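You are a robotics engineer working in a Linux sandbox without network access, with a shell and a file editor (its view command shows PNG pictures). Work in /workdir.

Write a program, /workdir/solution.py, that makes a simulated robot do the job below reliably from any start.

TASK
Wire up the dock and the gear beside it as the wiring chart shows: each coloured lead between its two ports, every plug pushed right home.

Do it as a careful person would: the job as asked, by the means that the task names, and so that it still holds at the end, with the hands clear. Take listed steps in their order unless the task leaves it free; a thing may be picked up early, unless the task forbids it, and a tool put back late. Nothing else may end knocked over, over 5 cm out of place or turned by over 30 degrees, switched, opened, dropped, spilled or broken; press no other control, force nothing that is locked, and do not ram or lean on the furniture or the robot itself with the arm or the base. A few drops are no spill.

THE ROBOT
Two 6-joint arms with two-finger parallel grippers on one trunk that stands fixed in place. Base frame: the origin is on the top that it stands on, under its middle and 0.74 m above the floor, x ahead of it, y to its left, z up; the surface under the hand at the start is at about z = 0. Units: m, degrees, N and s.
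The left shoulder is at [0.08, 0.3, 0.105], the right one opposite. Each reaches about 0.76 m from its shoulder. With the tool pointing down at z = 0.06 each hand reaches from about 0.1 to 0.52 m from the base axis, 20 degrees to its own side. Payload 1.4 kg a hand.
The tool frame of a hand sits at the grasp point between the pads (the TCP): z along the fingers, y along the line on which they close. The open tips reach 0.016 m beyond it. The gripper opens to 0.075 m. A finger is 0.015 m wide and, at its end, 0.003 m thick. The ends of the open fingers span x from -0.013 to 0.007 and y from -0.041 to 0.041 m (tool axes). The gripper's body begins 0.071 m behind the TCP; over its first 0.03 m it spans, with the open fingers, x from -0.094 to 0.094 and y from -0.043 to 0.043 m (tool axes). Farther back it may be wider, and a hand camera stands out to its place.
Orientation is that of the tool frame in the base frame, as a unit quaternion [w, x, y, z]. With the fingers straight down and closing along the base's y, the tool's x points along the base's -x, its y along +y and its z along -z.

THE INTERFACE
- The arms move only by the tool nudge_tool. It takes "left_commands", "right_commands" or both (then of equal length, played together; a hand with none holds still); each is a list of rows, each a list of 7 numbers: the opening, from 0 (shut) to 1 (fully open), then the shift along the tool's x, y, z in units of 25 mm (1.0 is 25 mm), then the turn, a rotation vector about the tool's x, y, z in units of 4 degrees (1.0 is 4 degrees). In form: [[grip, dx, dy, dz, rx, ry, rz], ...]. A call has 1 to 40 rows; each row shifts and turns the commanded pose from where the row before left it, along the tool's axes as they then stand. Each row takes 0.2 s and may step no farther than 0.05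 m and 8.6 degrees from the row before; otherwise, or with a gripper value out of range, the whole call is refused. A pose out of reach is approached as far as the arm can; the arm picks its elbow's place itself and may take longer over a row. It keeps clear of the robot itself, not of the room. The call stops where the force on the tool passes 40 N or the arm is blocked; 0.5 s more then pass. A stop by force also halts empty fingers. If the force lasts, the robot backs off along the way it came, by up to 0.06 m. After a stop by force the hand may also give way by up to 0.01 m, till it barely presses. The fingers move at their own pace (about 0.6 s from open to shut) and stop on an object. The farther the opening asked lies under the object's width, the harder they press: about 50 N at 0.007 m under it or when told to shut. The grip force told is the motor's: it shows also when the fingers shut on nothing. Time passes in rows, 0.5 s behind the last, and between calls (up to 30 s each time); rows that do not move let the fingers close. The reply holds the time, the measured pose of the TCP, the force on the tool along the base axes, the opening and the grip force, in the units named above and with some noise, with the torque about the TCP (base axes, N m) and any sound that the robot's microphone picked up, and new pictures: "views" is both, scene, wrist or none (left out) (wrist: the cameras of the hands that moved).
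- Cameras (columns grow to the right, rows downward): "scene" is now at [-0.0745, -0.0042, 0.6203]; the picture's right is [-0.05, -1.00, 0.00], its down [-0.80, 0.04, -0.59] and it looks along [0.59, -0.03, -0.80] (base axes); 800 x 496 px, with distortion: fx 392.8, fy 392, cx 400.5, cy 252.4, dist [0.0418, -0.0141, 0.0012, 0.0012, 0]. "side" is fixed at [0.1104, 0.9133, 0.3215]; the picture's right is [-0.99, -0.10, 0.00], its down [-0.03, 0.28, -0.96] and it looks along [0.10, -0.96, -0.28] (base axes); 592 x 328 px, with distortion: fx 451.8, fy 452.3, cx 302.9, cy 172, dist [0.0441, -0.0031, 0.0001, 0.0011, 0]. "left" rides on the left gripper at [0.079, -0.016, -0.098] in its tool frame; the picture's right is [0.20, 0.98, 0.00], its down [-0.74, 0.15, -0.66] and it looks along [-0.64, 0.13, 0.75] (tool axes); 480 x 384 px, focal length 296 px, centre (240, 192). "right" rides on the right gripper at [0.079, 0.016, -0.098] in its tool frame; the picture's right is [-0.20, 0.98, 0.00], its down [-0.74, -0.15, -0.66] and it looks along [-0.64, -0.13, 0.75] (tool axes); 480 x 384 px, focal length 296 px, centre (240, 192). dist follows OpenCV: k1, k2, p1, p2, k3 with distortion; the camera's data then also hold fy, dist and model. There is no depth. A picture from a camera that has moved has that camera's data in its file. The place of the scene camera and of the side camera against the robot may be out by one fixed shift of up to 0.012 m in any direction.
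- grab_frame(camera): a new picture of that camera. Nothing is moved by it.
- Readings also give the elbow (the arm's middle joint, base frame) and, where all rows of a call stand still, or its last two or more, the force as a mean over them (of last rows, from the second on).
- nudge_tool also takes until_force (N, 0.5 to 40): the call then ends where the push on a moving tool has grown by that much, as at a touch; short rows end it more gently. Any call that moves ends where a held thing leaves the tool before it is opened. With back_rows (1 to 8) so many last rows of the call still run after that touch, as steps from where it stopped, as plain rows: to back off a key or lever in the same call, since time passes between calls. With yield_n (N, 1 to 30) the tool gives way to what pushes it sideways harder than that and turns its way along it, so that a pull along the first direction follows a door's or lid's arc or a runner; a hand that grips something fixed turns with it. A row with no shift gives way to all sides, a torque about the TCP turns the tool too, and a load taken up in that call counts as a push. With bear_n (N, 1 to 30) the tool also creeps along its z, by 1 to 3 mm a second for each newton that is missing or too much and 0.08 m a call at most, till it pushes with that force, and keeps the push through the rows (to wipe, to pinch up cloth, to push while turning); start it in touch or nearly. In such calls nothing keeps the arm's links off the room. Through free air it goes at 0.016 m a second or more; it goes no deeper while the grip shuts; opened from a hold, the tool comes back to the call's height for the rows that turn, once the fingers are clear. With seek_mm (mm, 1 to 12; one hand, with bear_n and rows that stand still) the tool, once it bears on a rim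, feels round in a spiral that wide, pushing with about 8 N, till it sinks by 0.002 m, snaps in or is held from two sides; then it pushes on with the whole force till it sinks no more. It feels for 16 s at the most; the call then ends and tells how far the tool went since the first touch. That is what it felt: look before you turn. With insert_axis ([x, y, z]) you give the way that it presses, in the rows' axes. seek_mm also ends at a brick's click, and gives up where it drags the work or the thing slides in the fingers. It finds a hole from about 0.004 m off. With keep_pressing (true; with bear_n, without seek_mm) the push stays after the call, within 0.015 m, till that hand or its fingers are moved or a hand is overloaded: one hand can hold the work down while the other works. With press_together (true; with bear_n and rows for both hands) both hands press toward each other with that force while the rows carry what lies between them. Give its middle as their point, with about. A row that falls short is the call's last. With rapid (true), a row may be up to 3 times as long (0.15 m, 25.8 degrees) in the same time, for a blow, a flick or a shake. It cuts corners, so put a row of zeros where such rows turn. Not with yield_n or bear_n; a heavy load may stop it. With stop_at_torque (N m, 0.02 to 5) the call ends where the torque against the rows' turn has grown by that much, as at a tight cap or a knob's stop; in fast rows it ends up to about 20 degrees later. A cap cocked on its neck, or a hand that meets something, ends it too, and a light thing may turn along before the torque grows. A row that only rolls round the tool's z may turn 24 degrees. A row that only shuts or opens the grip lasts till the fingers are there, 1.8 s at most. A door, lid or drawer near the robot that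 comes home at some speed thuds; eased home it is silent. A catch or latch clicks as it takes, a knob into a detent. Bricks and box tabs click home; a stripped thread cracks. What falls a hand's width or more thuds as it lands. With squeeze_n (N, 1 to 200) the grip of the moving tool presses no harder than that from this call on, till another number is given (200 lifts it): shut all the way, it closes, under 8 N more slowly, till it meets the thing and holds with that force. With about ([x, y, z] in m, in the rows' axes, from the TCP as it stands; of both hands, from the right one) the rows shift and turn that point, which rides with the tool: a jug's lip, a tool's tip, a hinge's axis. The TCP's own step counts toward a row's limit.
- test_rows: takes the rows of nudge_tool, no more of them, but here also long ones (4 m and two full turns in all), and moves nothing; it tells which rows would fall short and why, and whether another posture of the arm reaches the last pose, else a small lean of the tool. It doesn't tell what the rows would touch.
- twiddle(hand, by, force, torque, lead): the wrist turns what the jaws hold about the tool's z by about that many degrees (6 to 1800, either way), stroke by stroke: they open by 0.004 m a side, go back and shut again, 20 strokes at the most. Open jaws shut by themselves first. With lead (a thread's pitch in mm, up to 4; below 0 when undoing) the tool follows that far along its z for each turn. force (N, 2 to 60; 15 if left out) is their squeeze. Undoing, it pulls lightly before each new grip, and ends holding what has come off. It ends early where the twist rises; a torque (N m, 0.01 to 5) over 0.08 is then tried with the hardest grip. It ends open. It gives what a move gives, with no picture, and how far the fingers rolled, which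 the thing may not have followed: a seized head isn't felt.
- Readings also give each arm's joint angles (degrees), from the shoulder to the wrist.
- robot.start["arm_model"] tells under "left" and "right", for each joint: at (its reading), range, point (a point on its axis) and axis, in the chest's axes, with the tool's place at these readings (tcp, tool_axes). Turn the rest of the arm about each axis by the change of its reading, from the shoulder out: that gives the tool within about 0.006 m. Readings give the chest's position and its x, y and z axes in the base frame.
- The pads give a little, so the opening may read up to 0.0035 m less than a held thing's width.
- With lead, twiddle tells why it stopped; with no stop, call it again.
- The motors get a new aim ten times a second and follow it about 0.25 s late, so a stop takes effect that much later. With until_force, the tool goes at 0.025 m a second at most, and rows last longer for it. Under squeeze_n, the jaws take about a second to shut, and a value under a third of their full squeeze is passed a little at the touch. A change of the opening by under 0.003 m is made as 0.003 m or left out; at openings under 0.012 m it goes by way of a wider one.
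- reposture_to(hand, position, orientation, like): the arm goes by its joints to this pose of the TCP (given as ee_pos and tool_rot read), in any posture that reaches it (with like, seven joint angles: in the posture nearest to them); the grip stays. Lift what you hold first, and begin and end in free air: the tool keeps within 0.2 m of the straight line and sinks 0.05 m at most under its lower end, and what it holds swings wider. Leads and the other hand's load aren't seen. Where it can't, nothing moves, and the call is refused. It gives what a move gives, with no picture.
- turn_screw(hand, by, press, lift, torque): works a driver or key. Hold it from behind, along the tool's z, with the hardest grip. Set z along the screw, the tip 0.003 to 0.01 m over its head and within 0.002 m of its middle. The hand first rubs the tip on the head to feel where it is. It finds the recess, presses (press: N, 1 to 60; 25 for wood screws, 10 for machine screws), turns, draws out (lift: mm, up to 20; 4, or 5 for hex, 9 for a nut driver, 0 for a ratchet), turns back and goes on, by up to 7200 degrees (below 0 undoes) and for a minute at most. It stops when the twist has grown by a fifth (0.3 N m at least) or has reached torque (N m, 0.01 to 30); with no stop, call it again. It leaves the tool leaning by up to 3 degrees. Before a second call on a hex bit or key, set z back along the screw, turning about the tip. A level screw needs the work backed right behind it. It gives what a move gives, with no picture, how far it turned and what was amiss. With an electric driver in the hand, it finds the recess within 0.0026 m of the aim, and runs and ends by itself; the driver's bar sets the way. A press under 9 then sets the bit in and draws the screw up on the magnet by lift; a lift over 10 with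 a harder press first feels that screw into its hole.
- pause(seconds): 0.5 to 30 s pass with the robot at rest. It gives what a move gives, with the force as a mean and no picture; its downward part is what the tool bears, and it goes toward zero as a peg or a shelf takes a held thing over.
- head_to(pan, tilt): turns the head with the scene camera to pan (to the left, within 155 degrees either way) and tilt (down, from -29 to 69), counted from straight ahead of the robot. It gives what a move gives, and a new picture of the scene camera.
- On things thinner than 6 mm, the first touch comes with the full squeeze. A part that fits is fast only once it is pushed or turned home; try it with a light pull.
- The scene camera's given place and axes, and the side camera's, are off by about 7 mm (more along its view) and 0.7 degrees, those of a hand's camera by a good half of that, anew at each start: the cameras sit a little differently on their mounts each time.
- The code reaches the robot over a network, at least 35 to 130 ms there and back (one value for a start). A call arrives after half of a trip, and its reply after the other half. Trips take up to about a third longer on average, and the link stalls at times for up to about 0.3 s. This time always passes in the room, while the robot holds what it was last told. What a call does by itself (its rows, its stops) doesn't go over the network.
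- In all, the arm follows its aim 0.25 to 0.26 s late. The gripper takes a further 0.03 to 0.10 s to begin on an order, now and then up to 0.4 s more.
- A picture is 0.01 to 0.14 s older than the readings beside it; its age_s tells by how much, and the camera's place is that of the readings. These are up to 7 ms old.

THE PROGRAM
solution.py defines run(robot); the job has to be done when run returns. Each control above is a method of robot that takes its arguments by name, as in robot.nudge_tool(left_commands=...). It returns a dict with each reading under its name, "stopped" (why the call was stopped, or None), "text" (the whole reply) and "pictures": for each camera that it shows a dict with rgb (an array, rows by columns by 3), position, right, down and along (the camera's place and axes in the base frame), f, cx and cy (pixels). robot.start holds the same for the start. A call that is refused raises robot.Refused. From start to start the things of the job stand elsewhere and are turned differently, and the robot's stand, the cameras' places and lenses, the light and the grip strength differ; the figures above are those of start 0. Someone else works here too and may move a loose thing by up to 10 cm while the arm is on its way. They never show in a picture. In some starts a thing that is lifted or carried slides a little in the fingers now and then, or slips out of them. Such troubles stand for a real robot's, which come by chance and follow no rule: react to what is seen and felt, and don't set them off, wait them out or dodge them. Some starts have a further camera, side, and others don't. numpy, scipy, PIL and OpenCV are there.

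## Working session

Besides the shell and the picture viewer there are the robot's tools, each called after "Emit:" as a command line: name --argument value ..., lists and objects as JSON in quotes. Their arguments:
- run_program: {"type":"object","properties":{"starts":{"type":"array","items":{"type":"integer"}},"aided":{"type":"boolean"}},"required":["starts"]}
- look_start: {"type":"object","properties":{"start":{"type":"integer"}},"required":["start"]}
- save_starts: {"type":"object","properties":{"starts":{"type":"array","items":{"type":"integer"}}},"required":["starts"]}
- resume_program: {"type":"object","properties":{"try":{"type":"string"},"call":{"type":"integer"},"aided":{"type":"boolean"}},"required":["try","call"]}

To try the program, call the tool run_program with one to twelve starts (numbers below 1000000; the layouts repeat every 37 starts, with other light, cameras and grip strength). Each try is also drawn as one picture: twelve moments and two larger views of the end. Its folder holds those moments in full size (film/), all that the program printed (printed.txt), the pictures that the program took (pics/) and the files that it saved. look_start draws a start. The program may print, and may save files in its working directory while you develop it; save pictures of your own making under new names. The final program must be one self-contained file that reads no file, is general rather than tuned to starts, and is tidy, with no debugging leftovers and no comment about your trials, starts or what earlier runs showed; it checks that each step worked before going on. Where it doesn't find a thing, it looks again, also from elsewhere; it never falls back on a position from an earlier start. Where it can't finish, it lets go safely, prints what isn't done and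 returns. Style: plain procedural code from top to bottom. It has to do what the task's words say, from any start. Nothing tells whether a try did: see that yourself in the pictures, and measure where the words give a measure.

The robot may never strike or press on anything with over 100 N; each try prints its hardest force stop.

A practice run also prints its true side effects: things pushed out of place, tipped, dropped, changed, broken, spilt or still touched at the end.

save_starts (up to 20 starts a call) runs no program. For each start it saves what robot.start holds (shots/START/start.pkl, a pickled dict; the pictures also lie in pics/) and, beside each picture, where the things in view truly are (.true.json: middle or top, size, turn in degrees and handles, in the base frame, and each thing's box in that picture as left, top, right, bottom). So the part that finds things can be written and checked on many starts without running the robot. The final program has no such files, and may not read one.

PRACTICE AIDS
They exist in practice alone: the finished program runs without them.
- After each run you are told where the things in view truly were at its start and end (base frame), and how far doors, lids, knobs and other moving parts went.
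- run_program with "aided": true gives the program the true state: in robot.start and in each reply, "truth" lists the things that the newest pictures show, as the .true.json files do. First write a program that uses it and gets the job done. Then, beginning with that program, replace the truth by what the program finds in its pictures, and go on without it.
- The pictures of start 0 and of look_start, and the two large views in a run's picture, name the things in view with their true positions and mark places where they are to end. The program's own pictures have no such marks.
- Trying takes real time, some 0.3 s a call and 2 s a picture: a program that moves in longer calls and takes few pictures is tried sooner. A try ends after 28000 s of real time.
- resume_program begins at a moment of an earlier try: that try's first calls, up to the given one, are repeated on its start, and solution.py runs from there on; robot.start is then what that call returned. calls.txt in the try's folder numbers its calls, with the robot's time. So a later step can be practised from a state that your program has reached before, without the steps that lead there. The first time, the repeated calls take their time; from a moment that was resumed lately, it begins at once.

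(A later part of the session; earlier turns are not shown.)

```bash
cd /workdir && ./an 49_55 | cut -c1-200 | tail -40; ./an 49_64 | cut -c1-200 | tail -20; cat dev/q12.py dev/two.py; cat src/t5.py src/x_dbg.py src/y_trace.py
```

```text
== 049_start55 plain 10
166 black(-335,-166,97) Lr167 t000 R- Lr174(-350,-175,107) DRAG- PASS- DRAG-
246 red(-25,84,114) Lr247 PASS- t000 POP255 F40255 t000 DRAG(-19,86,115) Lr262(-20,88,115) PASS- DRAG- ?5=inf ?5=inf
280 yellow(-17,-46,17) Lr283c1 t150 NOSNAP310[7,-0,-2] anewT inr5T@324p1
330 black(-349,-170,104) Lr331 PASS- reach t- DRAG(-350,-175,107) Lr335(-349,-176,107) PASS- DRAG-
382 red(-22,86,95) Lr383 PASS- t032 POP390 DRAG(-71,19,44) Lr394(-16,95,92) PASS- t018 POP400 DRAG(-71,25,44) Lr404(-112,-11,19) t182 NOSNAP432[3,-0,0] NOSNAP452[4,2,0] anewT inr7T@465p3 ?4=inf ?4=inf
483 yellow(-112,-149,-8) Lr484c99 t150 R150 inr5F@580p13 Lr592(-136,-46,12) t150 inr5T@618p1
707 blue(-315,343,96) Ll708 reach t- PASS- t000 t000 DRAG(-323,346,96) Ll727(-322,345,111) t173 PASS(-169,196,-90) Ll737(-172,242,157)c0x79 t170 PASS(-181,199,30) Ll747(-192,212,109) t170 PASS(-193,17
859 black(-349,-169,104) Lr860 PASS- reach t- DRAG(-350,-176,107) Lr864(-350,-176,107) PASS- reach t- DRAG(-350,-176,107) Lr868(-350,-175,107) PASS- DRAG-
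873 black(-348,-171,104) Ll877-
882 black(-226,545,167) Ll886-
891 black(-348,-170,104) Ll895-
900 None
906 FOLLOW green(-34,213,-2) Ll907(-16,209,-3)c26x16 t027 DRAG(-99,216,-5) Ll916(-88,201,-19) t107 inl2T@942p1 ?2=2.2 ?2=1.8 NOSNAP964[13,1,0] anewF PRESS2 ?2=3.1 ?2=3.0 NOSNAP986[11,1,-0] anewF PRESS
1035 green(-143,89,-37) Lr1038c85 t110 R107 inr2T@1090p5
926 SEARCH None ?5=inf ?8=inf
945 None
945 FOLLOW None Ll948-
998 SEARCH None ?5=inf ?8=inf
1019 None
1019 FOLLOW None Ll1024-
1087 SEARCH None ?5=inf ?8=inf
1106 None
1154 SEARCH None ?5=inf ?8=inf
1175 None
1175 FOLLOW None Ll1180-
1232 SEARCH None ?5=inf ?8=inf
1253 None
1253 FOLLOW None
1310 SEARCH None ?5=inf ?8=inf
1327 None Ll1333-
1395 SEARCH None ?5=inf ?8=inf
1416 None
1416 FOLLOW None
1465 SEARCH None ?5=inf ?8=inf
exec(open('/workdir/dev/st.py').read())
run,col,port=sys.argv[1],sys.argv[2],int(sys.argv[3]); ims=[]
for i in map(int,sys.argv[4:]):
    log=state(run,i); j=i
    while 'scene' not in log[j]['pictures']: j-=1
    state(run,j); view=scene_view()
    eye, rear = view['C'][:3, 3], apply(port_pose(port), [-.038, 0, 0])
    far, mk = cord_in_view(view, col, (eye + (rear - eye) * eye[2] / (eye[2] - rear[2]))[:2], np.array([-1, 0]), 48)
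    print(i,j,len(far),far[-1],mk.round(1))
    im=up(view['pic']).copy()
    for p in project(view['pic'],view['C'],np.insert(far,2,.003,axis=1)): cv2.circle(im,tuple(np.int32(p)),1,(0,255,255),-1)
    ims.append(lab(im[100:484,220:700].copy(),str(j)))
    k=i
    while not log[k]['pictures']: k-=1
    if k>j: ims.append(lab(up(pic(log[k])),str(k)))
mont(ims,4,'/workdir/v/a.png')
import sys; sys.path.insert(0,'/workdir/dev')
from rl import *
# cols scale run:idx ...
cols=int(sys.argv[1]); sc=float(sys.argv[2]); ims=[]; logs={}
for a in sys.argv[3:]:
    r,i=a.split(':'); i=int(i)
    if r not in logs: logs[r]=loadrun(r)[0]
    while not logs[r][i]['pictures']: i+=1
    im=up(pic(logs[r][i]))
    if im.shape[1]>500: im=im[60:444,160:640]
    ims.append(lab(cv2.resize(im,None,fx=sc,fy=sc,interpolation=cv2.INTER_CUBIC if sc>1 else cv2.INTER_AREA),f'{r}:{i}'))
mont(ims,cols,'/workdir/v/a.png')
def gapof(port, again):
    o = look_at_port(port, again); h = hand_for(port)
    return '%5.1f/%5.1f' % (front_gap0(S['pic'][h], S['skew'] @ camera(h), port) * 1000, np.nan if o is None else o * 1000)
def tru(port):
    t = [(np.abs(apply(S['base'], t['centre'])[1] - PORTS[port][3]), t['centre'][0], t['yaw'], t['tilt']) for t in S['reply'].get('truth', []) if t['name'] == colour_of(port) + ' plug']
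    return t and min(t)[0] < .02 and min(t)[1:]
def run(robot):
    restore(robot, 42)
    try:
        view = desk_view(0)
        for port in range(12):
            a, b, t = gapof(port, False), gapof(port, True), tru(port)
            press_again(port, .001, view)
            c, d = gapof(port, False), gapof(port, True)
            say('RES', port, a, b, t, ' => ', c, d, tru(port))
        for hand in HANDS: park(hand)
    finally: done()


import pickle, glob, time, sys
np.set_printoptions(precision=4, suppress=True, linewidth=170)
LOG = []
OUT = open('dbg.txt', 'w')
def say(*a): print(len(LOG) - 1 + S.get('call0', 0), *a, file=OUT, flush=True)
def slim(o):
    if isinstance(o, dict): return {k: slim(v) for k, v in o.items() if k not in ('rgb', 'maps', 'view', 'robot', 'reply', 'pic', 'hidden')}
    if isinstance(o, (list, tuple)): return type(o)(slim(v) for v in o)
    return o
_note = note
def note(reply):
    r = dict(reply); r['pictures'] = slim(reply['pictures'])
    r['state'] = pickle.dumps(slim({k: v for k, v in S.items() if k not in ('told', 'fixes')})); r['nfix'] = {h: len(f) for h, f in S['fixes'].items()}; r['aim'] = dict(S.get('aim', {})); LOG.append(r)
    for l in reply['text'].split('\n'):
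        k = l.split(':')[0]
        if not (l == 'heard: snap' or k.startswith(('left_', 'right_', 'chest', 'head', 'time', 'picture')) or 'joints allow' in k or 'so far' in k): say('   >>', l[:300])
    return _note(reply)
def show(h, tag=''):
    T = tool(h); r = S['reply']; R = T[:3, :3]
    say(tag, 'p', (T[:3, 3] * 1000).round(1), 'tilt %.1f roll %.1f yaw %.1f' % tuple(np.degrees([np.arcsin(-R[2, 0]), np.arcsin(R[2, 1]), np.arctan2(-R[0, 1], R[1, 1])])), 'F', r[h + '_contact_force'], 'w', r[h + '_width'], r[h + '_gripper_force'])
def done():
    pickle.dump(dict(log=LOG, S=slim(S)), open('log.pkl', 'wb'))
def restore(robot, *runs):
    Ds = [pickle.load(open(f + '/log.pkl', 'rb')) for run in runs for f in glob.glob(f'/workdir/runs/{run:03d}_*')]
    D, i = min(((D, i) for D in Ds for i in range(len(D['log']))), key=lambda c: abs(c[0]['log'][c[1]]['time'] - robot.start['time']) + sum(np.abs(np.subtract(c[0]['log'][c[1]][h + '_joint angles'], robot.start[h + '_joint angles'])).sum() for h in HANDS)); r = D['log'][i]
    S.update(snaps=0, stops=0, popped=False, snapped=set(), redone=set(), seat={}, refused={h: [] for h in HANDS}, misses=[], absent=[])
    S.update(D['S']); S.update(pickle.loads(r['state'])); S.update(robot=robot, pic={h: dict(f=296., cx=240., cy=192.) for h in HANDS}); S['call0'] = i + S.get('call0', 0)
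    S['home'] = set(S['home'])
    S['fixes'] = {h: f[:r['nfix'][h]] for h, f in S['fixes'].items()}
    note(robot.start)
def desc(P):
    R = P[:3, :3]; return '%s yaw %.1f pitch %.1f roll %.1f' % ((P[:3, 3] * 1000).round(1), heading(R[:, 0]), np.degrees(np.arcsin(R[2, 0])), np.degrees(np.arcsin(R[2, 1])))
def tr(name='plug'):
    return [(t['centre'], t.get('yaw'), t.get('tilt')) for t in S['reply'].get('truth', []) if name in t['name']]
def _fmt(v):
    if isinstance(v, np.ndarray) and v.shape == (4, 4): return desc(v)
    if isinstance(v, dict) and 'P' in v: return '%s %s sure %.2f' % (v.get('colour'), desc(v['P']), v.get('sure', -1))
    if isinstance(v, dict): return 'dict'
    if isinstance(v, float): return '%.4f' % v
    if isinstance(v, list): return 'list%d' % len(v)
    return str(v)[:60]
def _trace(name, after=None):
    f = globals()[name]
    def g(*a, **k):
        t0 = time.process_time(); r = f(*a, **k)
        say(name, *[_fmt(x) for x in a if not isinstance(x, (np.ndarray, dict, list))], '->', _fmt(r), after(r, *a, **k) if after else '', 't %.0f' % S['reply']['time'], 'cpu %.1f' % (time.process_time() - t0) if time.process_time() - t0 > 3 else '')
        return r
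    globals()[name] = g
def true_plugs(colour):
    out = []
    for t in S['reply'].get('truth', []):
        if t['name'] == colour + ' plug': out.append((np.round(apply(S['base'], t['centre']) * 1000).astype(int).tolist(), t.get('yaw', 0) + 90, t.get('tilt')))
    return out
_trace('rolled_pose'); _trace('get_ready'); _trace('choose_plug', lambda r, v: r and r['ports']); _trace('pass_on'); _trace('carry'); _trace('take_in_two_grips',lambda r,h,p,T,w,g,pl:desc(g)+' off %s'%(gap(pl['T'],tool(h))[:3]*1000).round(1)); _trace('put_away'); _trace('drag_cord'); _trace('plug_in'); _trace('push_anew'); _trace('look_at_port'); _trace('press_again'); _trace('search_desk'); _trace('follow_lead')
_trace('look_closely', lambda r, h, p: r and 'clutter %s%s' % (crowding(r), ''.join('x%d' % (c * 1000) for c in crossings(r)[::8])))
_trace('take', lambda r, h, T, w: 'off %s F %s' % ((gap(T, tool(h))[:3] * 1000).round(1), force(h).round(0)))
_trace('rear_rise', lambda r, h, c: 'tilt %.1f tcp in plug %s' % (np.degrees(np.arcsin(S['load'][h][2, 0])), (inv(S['load'][h])[:3, 3] * 1000).round(1)))
_follow = follow
TRACK = []
def follow(h, joints, *a, **k):
    r = _follow(h, joints, *a, **k)
    if TRACK: TRACK.append('%s%s' % ((tip_place(h, TRACK[0]) * 1000).round(1), '' if r else 'STOP'))
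    return r
_peck = peck
def peck(h, port, y, z, **k):
    TRACK[:] = [port]; r = _peck(h, port, y, z, **k); say('  peck %.1f %.1f' % (y * 1e3, z * 1e3), *TRACK[1:], force(h).round(0)); TRACK.clear(); return r
_ff = feel_front
def feel_front(h, port):
    TRACK[:] = [port]; r = _ff(h, port); say('  feel', *TRACK[1:], r); TRACK.clear(); return r
_ph = push_home
def push_home(h, port):
    TRACK[:] = [port]; r = _ph(h, port); say('  push', r, *TRACK[1:]); TRACK.clear(); return r
_cbs = correct_by_sight
def correct_by_sight(h):
    a = S['skew'] @ tool(h) @ S['load'][h]; r = _cbs(h); say('  sight', r, (gap(a, S['skew'] @ tool(h) @ S['load'][h])[:3] * 1000).round(1)); return r
```

```bash
cd /workdir && rm -f v/a.png && python3 dev/two.py 3 1 49_55:859 49_55:860 49_55:868 49_64:945 49_64:948 49_64:1024 2>&1 | tail -3; ./an 49_55 | wc -l; ./an 49_64 | cut -c1-200 | sed -n 1,22p
```

```text
15
== 049_start64 plain 4
66 purple(-52,-266,117) Lr67c71x22x26 t012 t015 DRAG(-80,-369,66) Lr83(-112,-367,117)c6 t121 R120 BLOCK113 inr11T@115p1
195 green(-133,192,80) Ll196 t109 R108 F40226 inl0T@229p1
278 blue(-326,255,90) Ll279 reach t- PASS- t021 DRAG(-302,159,101) Ll291(-293,162,98)c0x-8 DRAG- t170 PASS(-169,196,-90) Ll301(-176,218,174) t170 PASS(-192,222,60) Ll312(-181,249,135) t192 PASS(-199,1
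433 black(-29,-173,26) Lr434c0x-9x51x55 t019 DRAG(-129,-229,27) Lr443(-106,-268,-32)c56x30x34 t023 DRAG(-197,-220,-27) Lr452(-198,-248,-54)c83x30x34 t120 R118 inr10T@485p1
491 red(-61,-65,64) Lr492c21 PASS- t019 DRAG(-79,-142,71) Lr501(-85,-129,89) t168 inr7T@526p1
532 red(-121,-97,73) Lr533c0x78 t111 Lr540c0x93x97 ROLL90.0 t112 PASS(-155,0,0) Lr550(-164,13,63) t201 Lr557(-159,18,63) ROLL-30.0 t169 inr4T@583p1
591 None
596 yellow(-253,42,121) Lr600-
605 None
605 FOLLOW None
659 SEARCH None ?5=inf NOSNAP689[10,-1,1] anewF PRESS6 ?8=inf ?5=inf ?8=inf
716 yellow(-254,40,121) Lr719-
724 None
724 FOLLOW None Ll730- Ll779-
781 SEARCH None ?5=inf ?8=inf
801 None
801 FOLLOW None Ll835-
856 SEARCH None ?5=inf ?8=inf
875 None
926 SEARCH None ?5=inf ?8=inf
945 None
```

View /workdir/v/a.png

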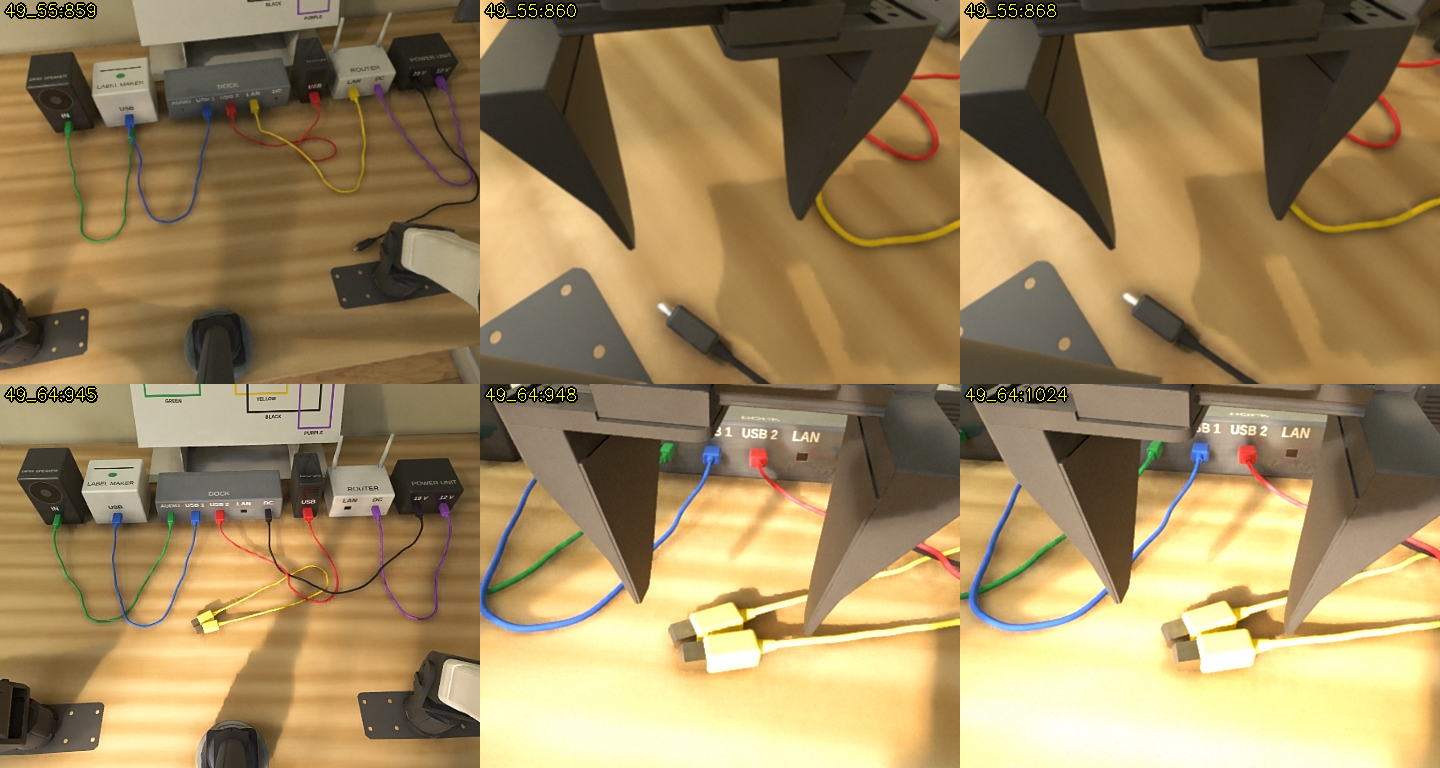

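```bash
cd /workdir && cat src/h_plug.py dev/q7.py
```

```text
# ---------------------------------------------------------------- plugs in pictures
# A plug's frame lies in the middle of its body's front: x toward the tip, y across its width.

PLUGS = {  # the body's length, width and height, and the length of the tip
    'audio': (.028, .012, .012, .014), 'usb': (.028, .018, .012, .009), 'lan': (.028, .016, .014, .013), 'dc': (.028, .013, .013, .010)}
COLOURS = ('green', 'blue', 'red', 'yellow', 'black', 'purple')
INKS = np.array([[52, 31, 48], [57, 48, 29], [26, 57, 59], [6, 11, 46], [65, 66, 69], [36, 51, 28]])  # what each takes of red, green and blue
WOOD = np.array([171., 135, 82])
ROUNDING, RELIEF = .002, (.010, .0048, .003)
GLOBE = np.array([rot(v)[2] for v in np.random.default_rng(0).normal(size=(80, 3)) * 2])
RING = np.array([[0, np.cos(a), np.sin(a)] for a in np.arange(10) * np.pi / 5])


def plug_size(colour):
    return PLUGS[PORTS[S['wiring'][colour][0]][2]]


def colour_maps(pic):
    """For each lead's colour, how surely each pixel shows it, from 0 to 1. The desk's wood sets the white balance."""
    if 'maps' not in pic:
        rgb = pic['rgb'].astype(np.float32)
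        r, g, b = rgb[::4, ::4].reshape(-1, 3).T
        wood = (r > g) & (g > b) & (r - b > .3 * r) & (r - b < .68 * r) & (g > .6 * r) & (r > 70) & (r < 250)
        desk = np.median(np.c_[r, g, b][wood], 0) if wood.sum() > 200 else WOOD
        r, g, b = np.moveaxis(rgb * np.float32(np.clip(WOOD / desk * desk[1] / WOOD[1], .85, 1.2)), 2, 0)
        top = np.maximum(np.maximum(r, g), b) + 12
        glare = np.clip((rgb[..., :2].min(2) - 235) / 80, 0, 1)
        tints = {'green': ((g - np.maximum(r, b)) / top, .14, .3), 'blue': (np.minimum(b - r, 3 * (g - r) + 10) / top - (b <= g), .16, .36),
                 'red': ((r - g - abs(g - b)) / top, .27, .45), 'yellow': ((np.minimum(r, g) - b) / top + glare, .45, .24),
                 'purple': ((np.minimum(r, b) - g) / top, .1, .26)}
        maps = pic['maps'] = {colour: np.clip((tint - half) / span + .5, 0, 1) for colour, (tint, half, span) in tints.items()}
        if 'dist' in pic:  # from afar, blue and the wood's orange cancel out at a lead's edges
            maps['blue'] = np.clip(2.2 * cv2.GaussianBlur(maps['blue'], (0, 0), .8), 0, 1)
        warmth = 2 * r - b
        shade = np.percentile(warmth[::4, ::4].ravel()[wood], 12) if wood.sum() > 200 else 150
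        around = cv2.morphologyEx(cv2.blur(warmth, (3, 3)), cv2.MORPH_CLOSE, np.ones((17, 17) if 'dist' in pic else (51, 51)))
        limit = .44 * shade + .22 * np.maximum(around, shade)
        dark = (1 - np.maximum(warmth, g) / limit) / .7
        if 'dist' not in pic:  # from close by, a shadow is as brown as the wood and a black lead is not
            brown = cv2.GaussianBlur((r - b) / top, (0, 0), .6)
            dark = np.minimum(dark, (.86 - brown / (np.median(brown[::4, ::4].ravel()[wood]) if wood.sum() > 200 else .5)) / .3)
            dark = cv2.morphologyEx(dark, cv2.MORPH_OPEN, np.ones((3, 3)))
        maps['black'] = np.clip(dark + .5, 0, 1) * (1 - np.max(list(maps.values()), 0))
    return pic['maps']


def hull_distance(points, pixels):
    """Distance of each pixel from the convex hull of the points, below zero inside."""
    P = points[cv2.convexHull(np.float32(points), returnPoints=False).ravel()]
    edge = np.roll(P, -1, 0) - P
    length = np.hypot(*edge.T) + 1e-9
    ex, ey = edge.T / length
    dx, dy = pixels[:, :1] - P[:, 0], pixels[:, 1:] - P[:, 1]
    out, along = (dx * ey - dy * ex).max(1), dx * ex + dy * ey
    return np.where(out > 0, np.sqrt(((dx * ey - dy * ex) ** 2 + (along - np.clip(along, 0, length)) ** 2).min(1)), out)


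def plug_distances(pic, C, P, size, pixels):
    """Distance of each pixel from the plug's body and from its strain relief, and the pixels to a metre there."""
    length, width, height = size[:3]
    scale = pic['f'] / max((apply(P, [-length / 2, 0, 0]) - C[:3, 3]) @ C[:3, 2], .03)
    core = CORNERS * (np.array([length, width, height]) / 2 - ROUNDING) - [length / 2, 0, 0]
    cone = np.r_[RING * RELIEF[1] - [length, 0, 0], RING * RELIEF[2] - [length + RELIEF[0], 0, 0]]
    seen = project(pic, C, apply(P, np.r_[core, cone]))
    return hull_distance(seen[:8], pixels) - ROUNDING * scale, hull_distance(seen[8:], pixels), scale


def fit_plug(pic, C, colour, P0, spread, hidden=None):
    """Fits the plug's outline to the picture, from P0 and with the given spread of its six freedoms along its level axes."""
    size, shown, free = plug_size(colour), colour_maps(pic)[colour], np.flatnonzero(spread)
    x, level = np.zeros(len(free)), frame(P0[:3, 3], about(2, heading(P0[:, 0])))

    def pose(x):
        return level @ moved(inv(level) @ P0, np.eye(6)[:, free] @ x)
    for band in (.005, .002):
        P = pose(x)
        box = project(pic, C, apply(P, CORNERS * [.028, .016, .014] - [.018, 0, 0]))
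        (u0, v0), (u1, v1) = np.int32(np.clip([box.min(0), box.max(0)], 0, np.array(shown.shape[::-1]) - 1))
        stride = 2 if (u1 - u0) * (v1 - v0) * band > 15 else 1
        pixels = np.mgrid[u0:u1 + 1:stride, v0:v1 + 1:stride].reshape(2, -1).T
        body, relief, scale = plug_distances(pic, C, P, size, pixels)
        cord = project(pic, C, apply(P, np.r_[RING * .004 - [size[0] + RELIEF[0], 0, 0], RING * .008 - [size[0] + .026, 0, 0]]))
        near = abs(np.minimum(body, relief)) < band * scale + 1
        use = near & (hull_distance(cord, pixels) > 0)
        if hidden is not None:
            use &= ~hidden[pixels[:, 1], pixels[:, 0]]
        if use.sum() < 20:
            return None
        pixels, seen, soft = pixels[use], shown[pixels[use, 1], pixels[use, 0]], max(.6, band * scale / 8)

        def misses(x):
            body, relief, _ = plug_distances(pic, C, pose(x), size, pixels)
            return np.r_[(.5 - .5 * np.tanh((np.minimum(body, relief) + .4) / soft / 2) - seen) * stride, x / np.array(spread)[free]]
        fit = least_squares(misses, x, x_scale=np.array([.001] * 3 + [.03] * 3)[free], xtol=1e-3, ftol=1e-3, max_nfev=12)
        x = fit.x
    return dict(P=pose(x), miss=np.abs(fit.fun[:len(seen)]).mean() / stride, share=use.sum() / near.sum())


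def finger_mask(hand, near_only=False):
    """The pixels of the hand's newest picture that its fingers cover."""
    pic, C = S['pic'][hand], S['mount'][hand]
    pieces = [p for p in finger_pieces(S['reply'][hand + '_width']) if not near_only or p[:, 1].sum() * C[1, 3] > 0]
    mask = outline_mask(pic['rgb'].shape, [project(pic, C, p) for p in pieces]) > .2
    mask[255:] = True
    return cv2.dilate(np.uint8(mask), np.ones((3, 3))) > 0
exec(open('/workdir/dev/st.py').read())
ims=[]
for a in sys.argv[1:]:
    run,i,col,x,y=a.split(':'); i=int(i); log=state(run,i)
    while not log[i]['pictures']: i-=1
    state(run,i); h=list(log[i]['pictures'])[0]; v=hand_view(h,np.array([float(x),float(y),0]),.12); m=colour_maps(v['pic'])[col]
    F=find_plugs(v,col); print(a,i,[(desc(p['P'])[:32],round(float(p['sure']),2)) for p in F])
    im=up(v['pic']).copy(); mm=np.uint8(np.dstack([m*255,m*255*~v['hidden'],np.maximum(m*255,v['hidden']*90)]))[::-1,::-1].copy()
    for p in F: draw_plug(im,v['pic'],v['C'],p['P'],plug_size(col))
    ims+=[lab(im,a),mm]
mont(ims,4,'/workdir/v/a.png')
```

```bash
cd /workdir && rm -f v/a.png && python3 dev/q7.py 49_64:600:yellow:-.25:.04 49_64:719:yellow:-.25:.04 49_64:730:yellow:-.25:.04 49_64:948:yellow:-.25:.04 2>&1 | tail -5
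```

```text
49_64:600:yellow:-.25:.04 600 []
49_64:719:yellow:-.25:.04 719 [('[-243.7   37.9    7. ] yaw 123.9', 0.49)]
49_64:730:yellow:-.25:.04 730 [('[-209.8  -75.9    7. ] yaw -82.2', 0.4)]
49_64:948:yellow:-.25:.04 948 []
```

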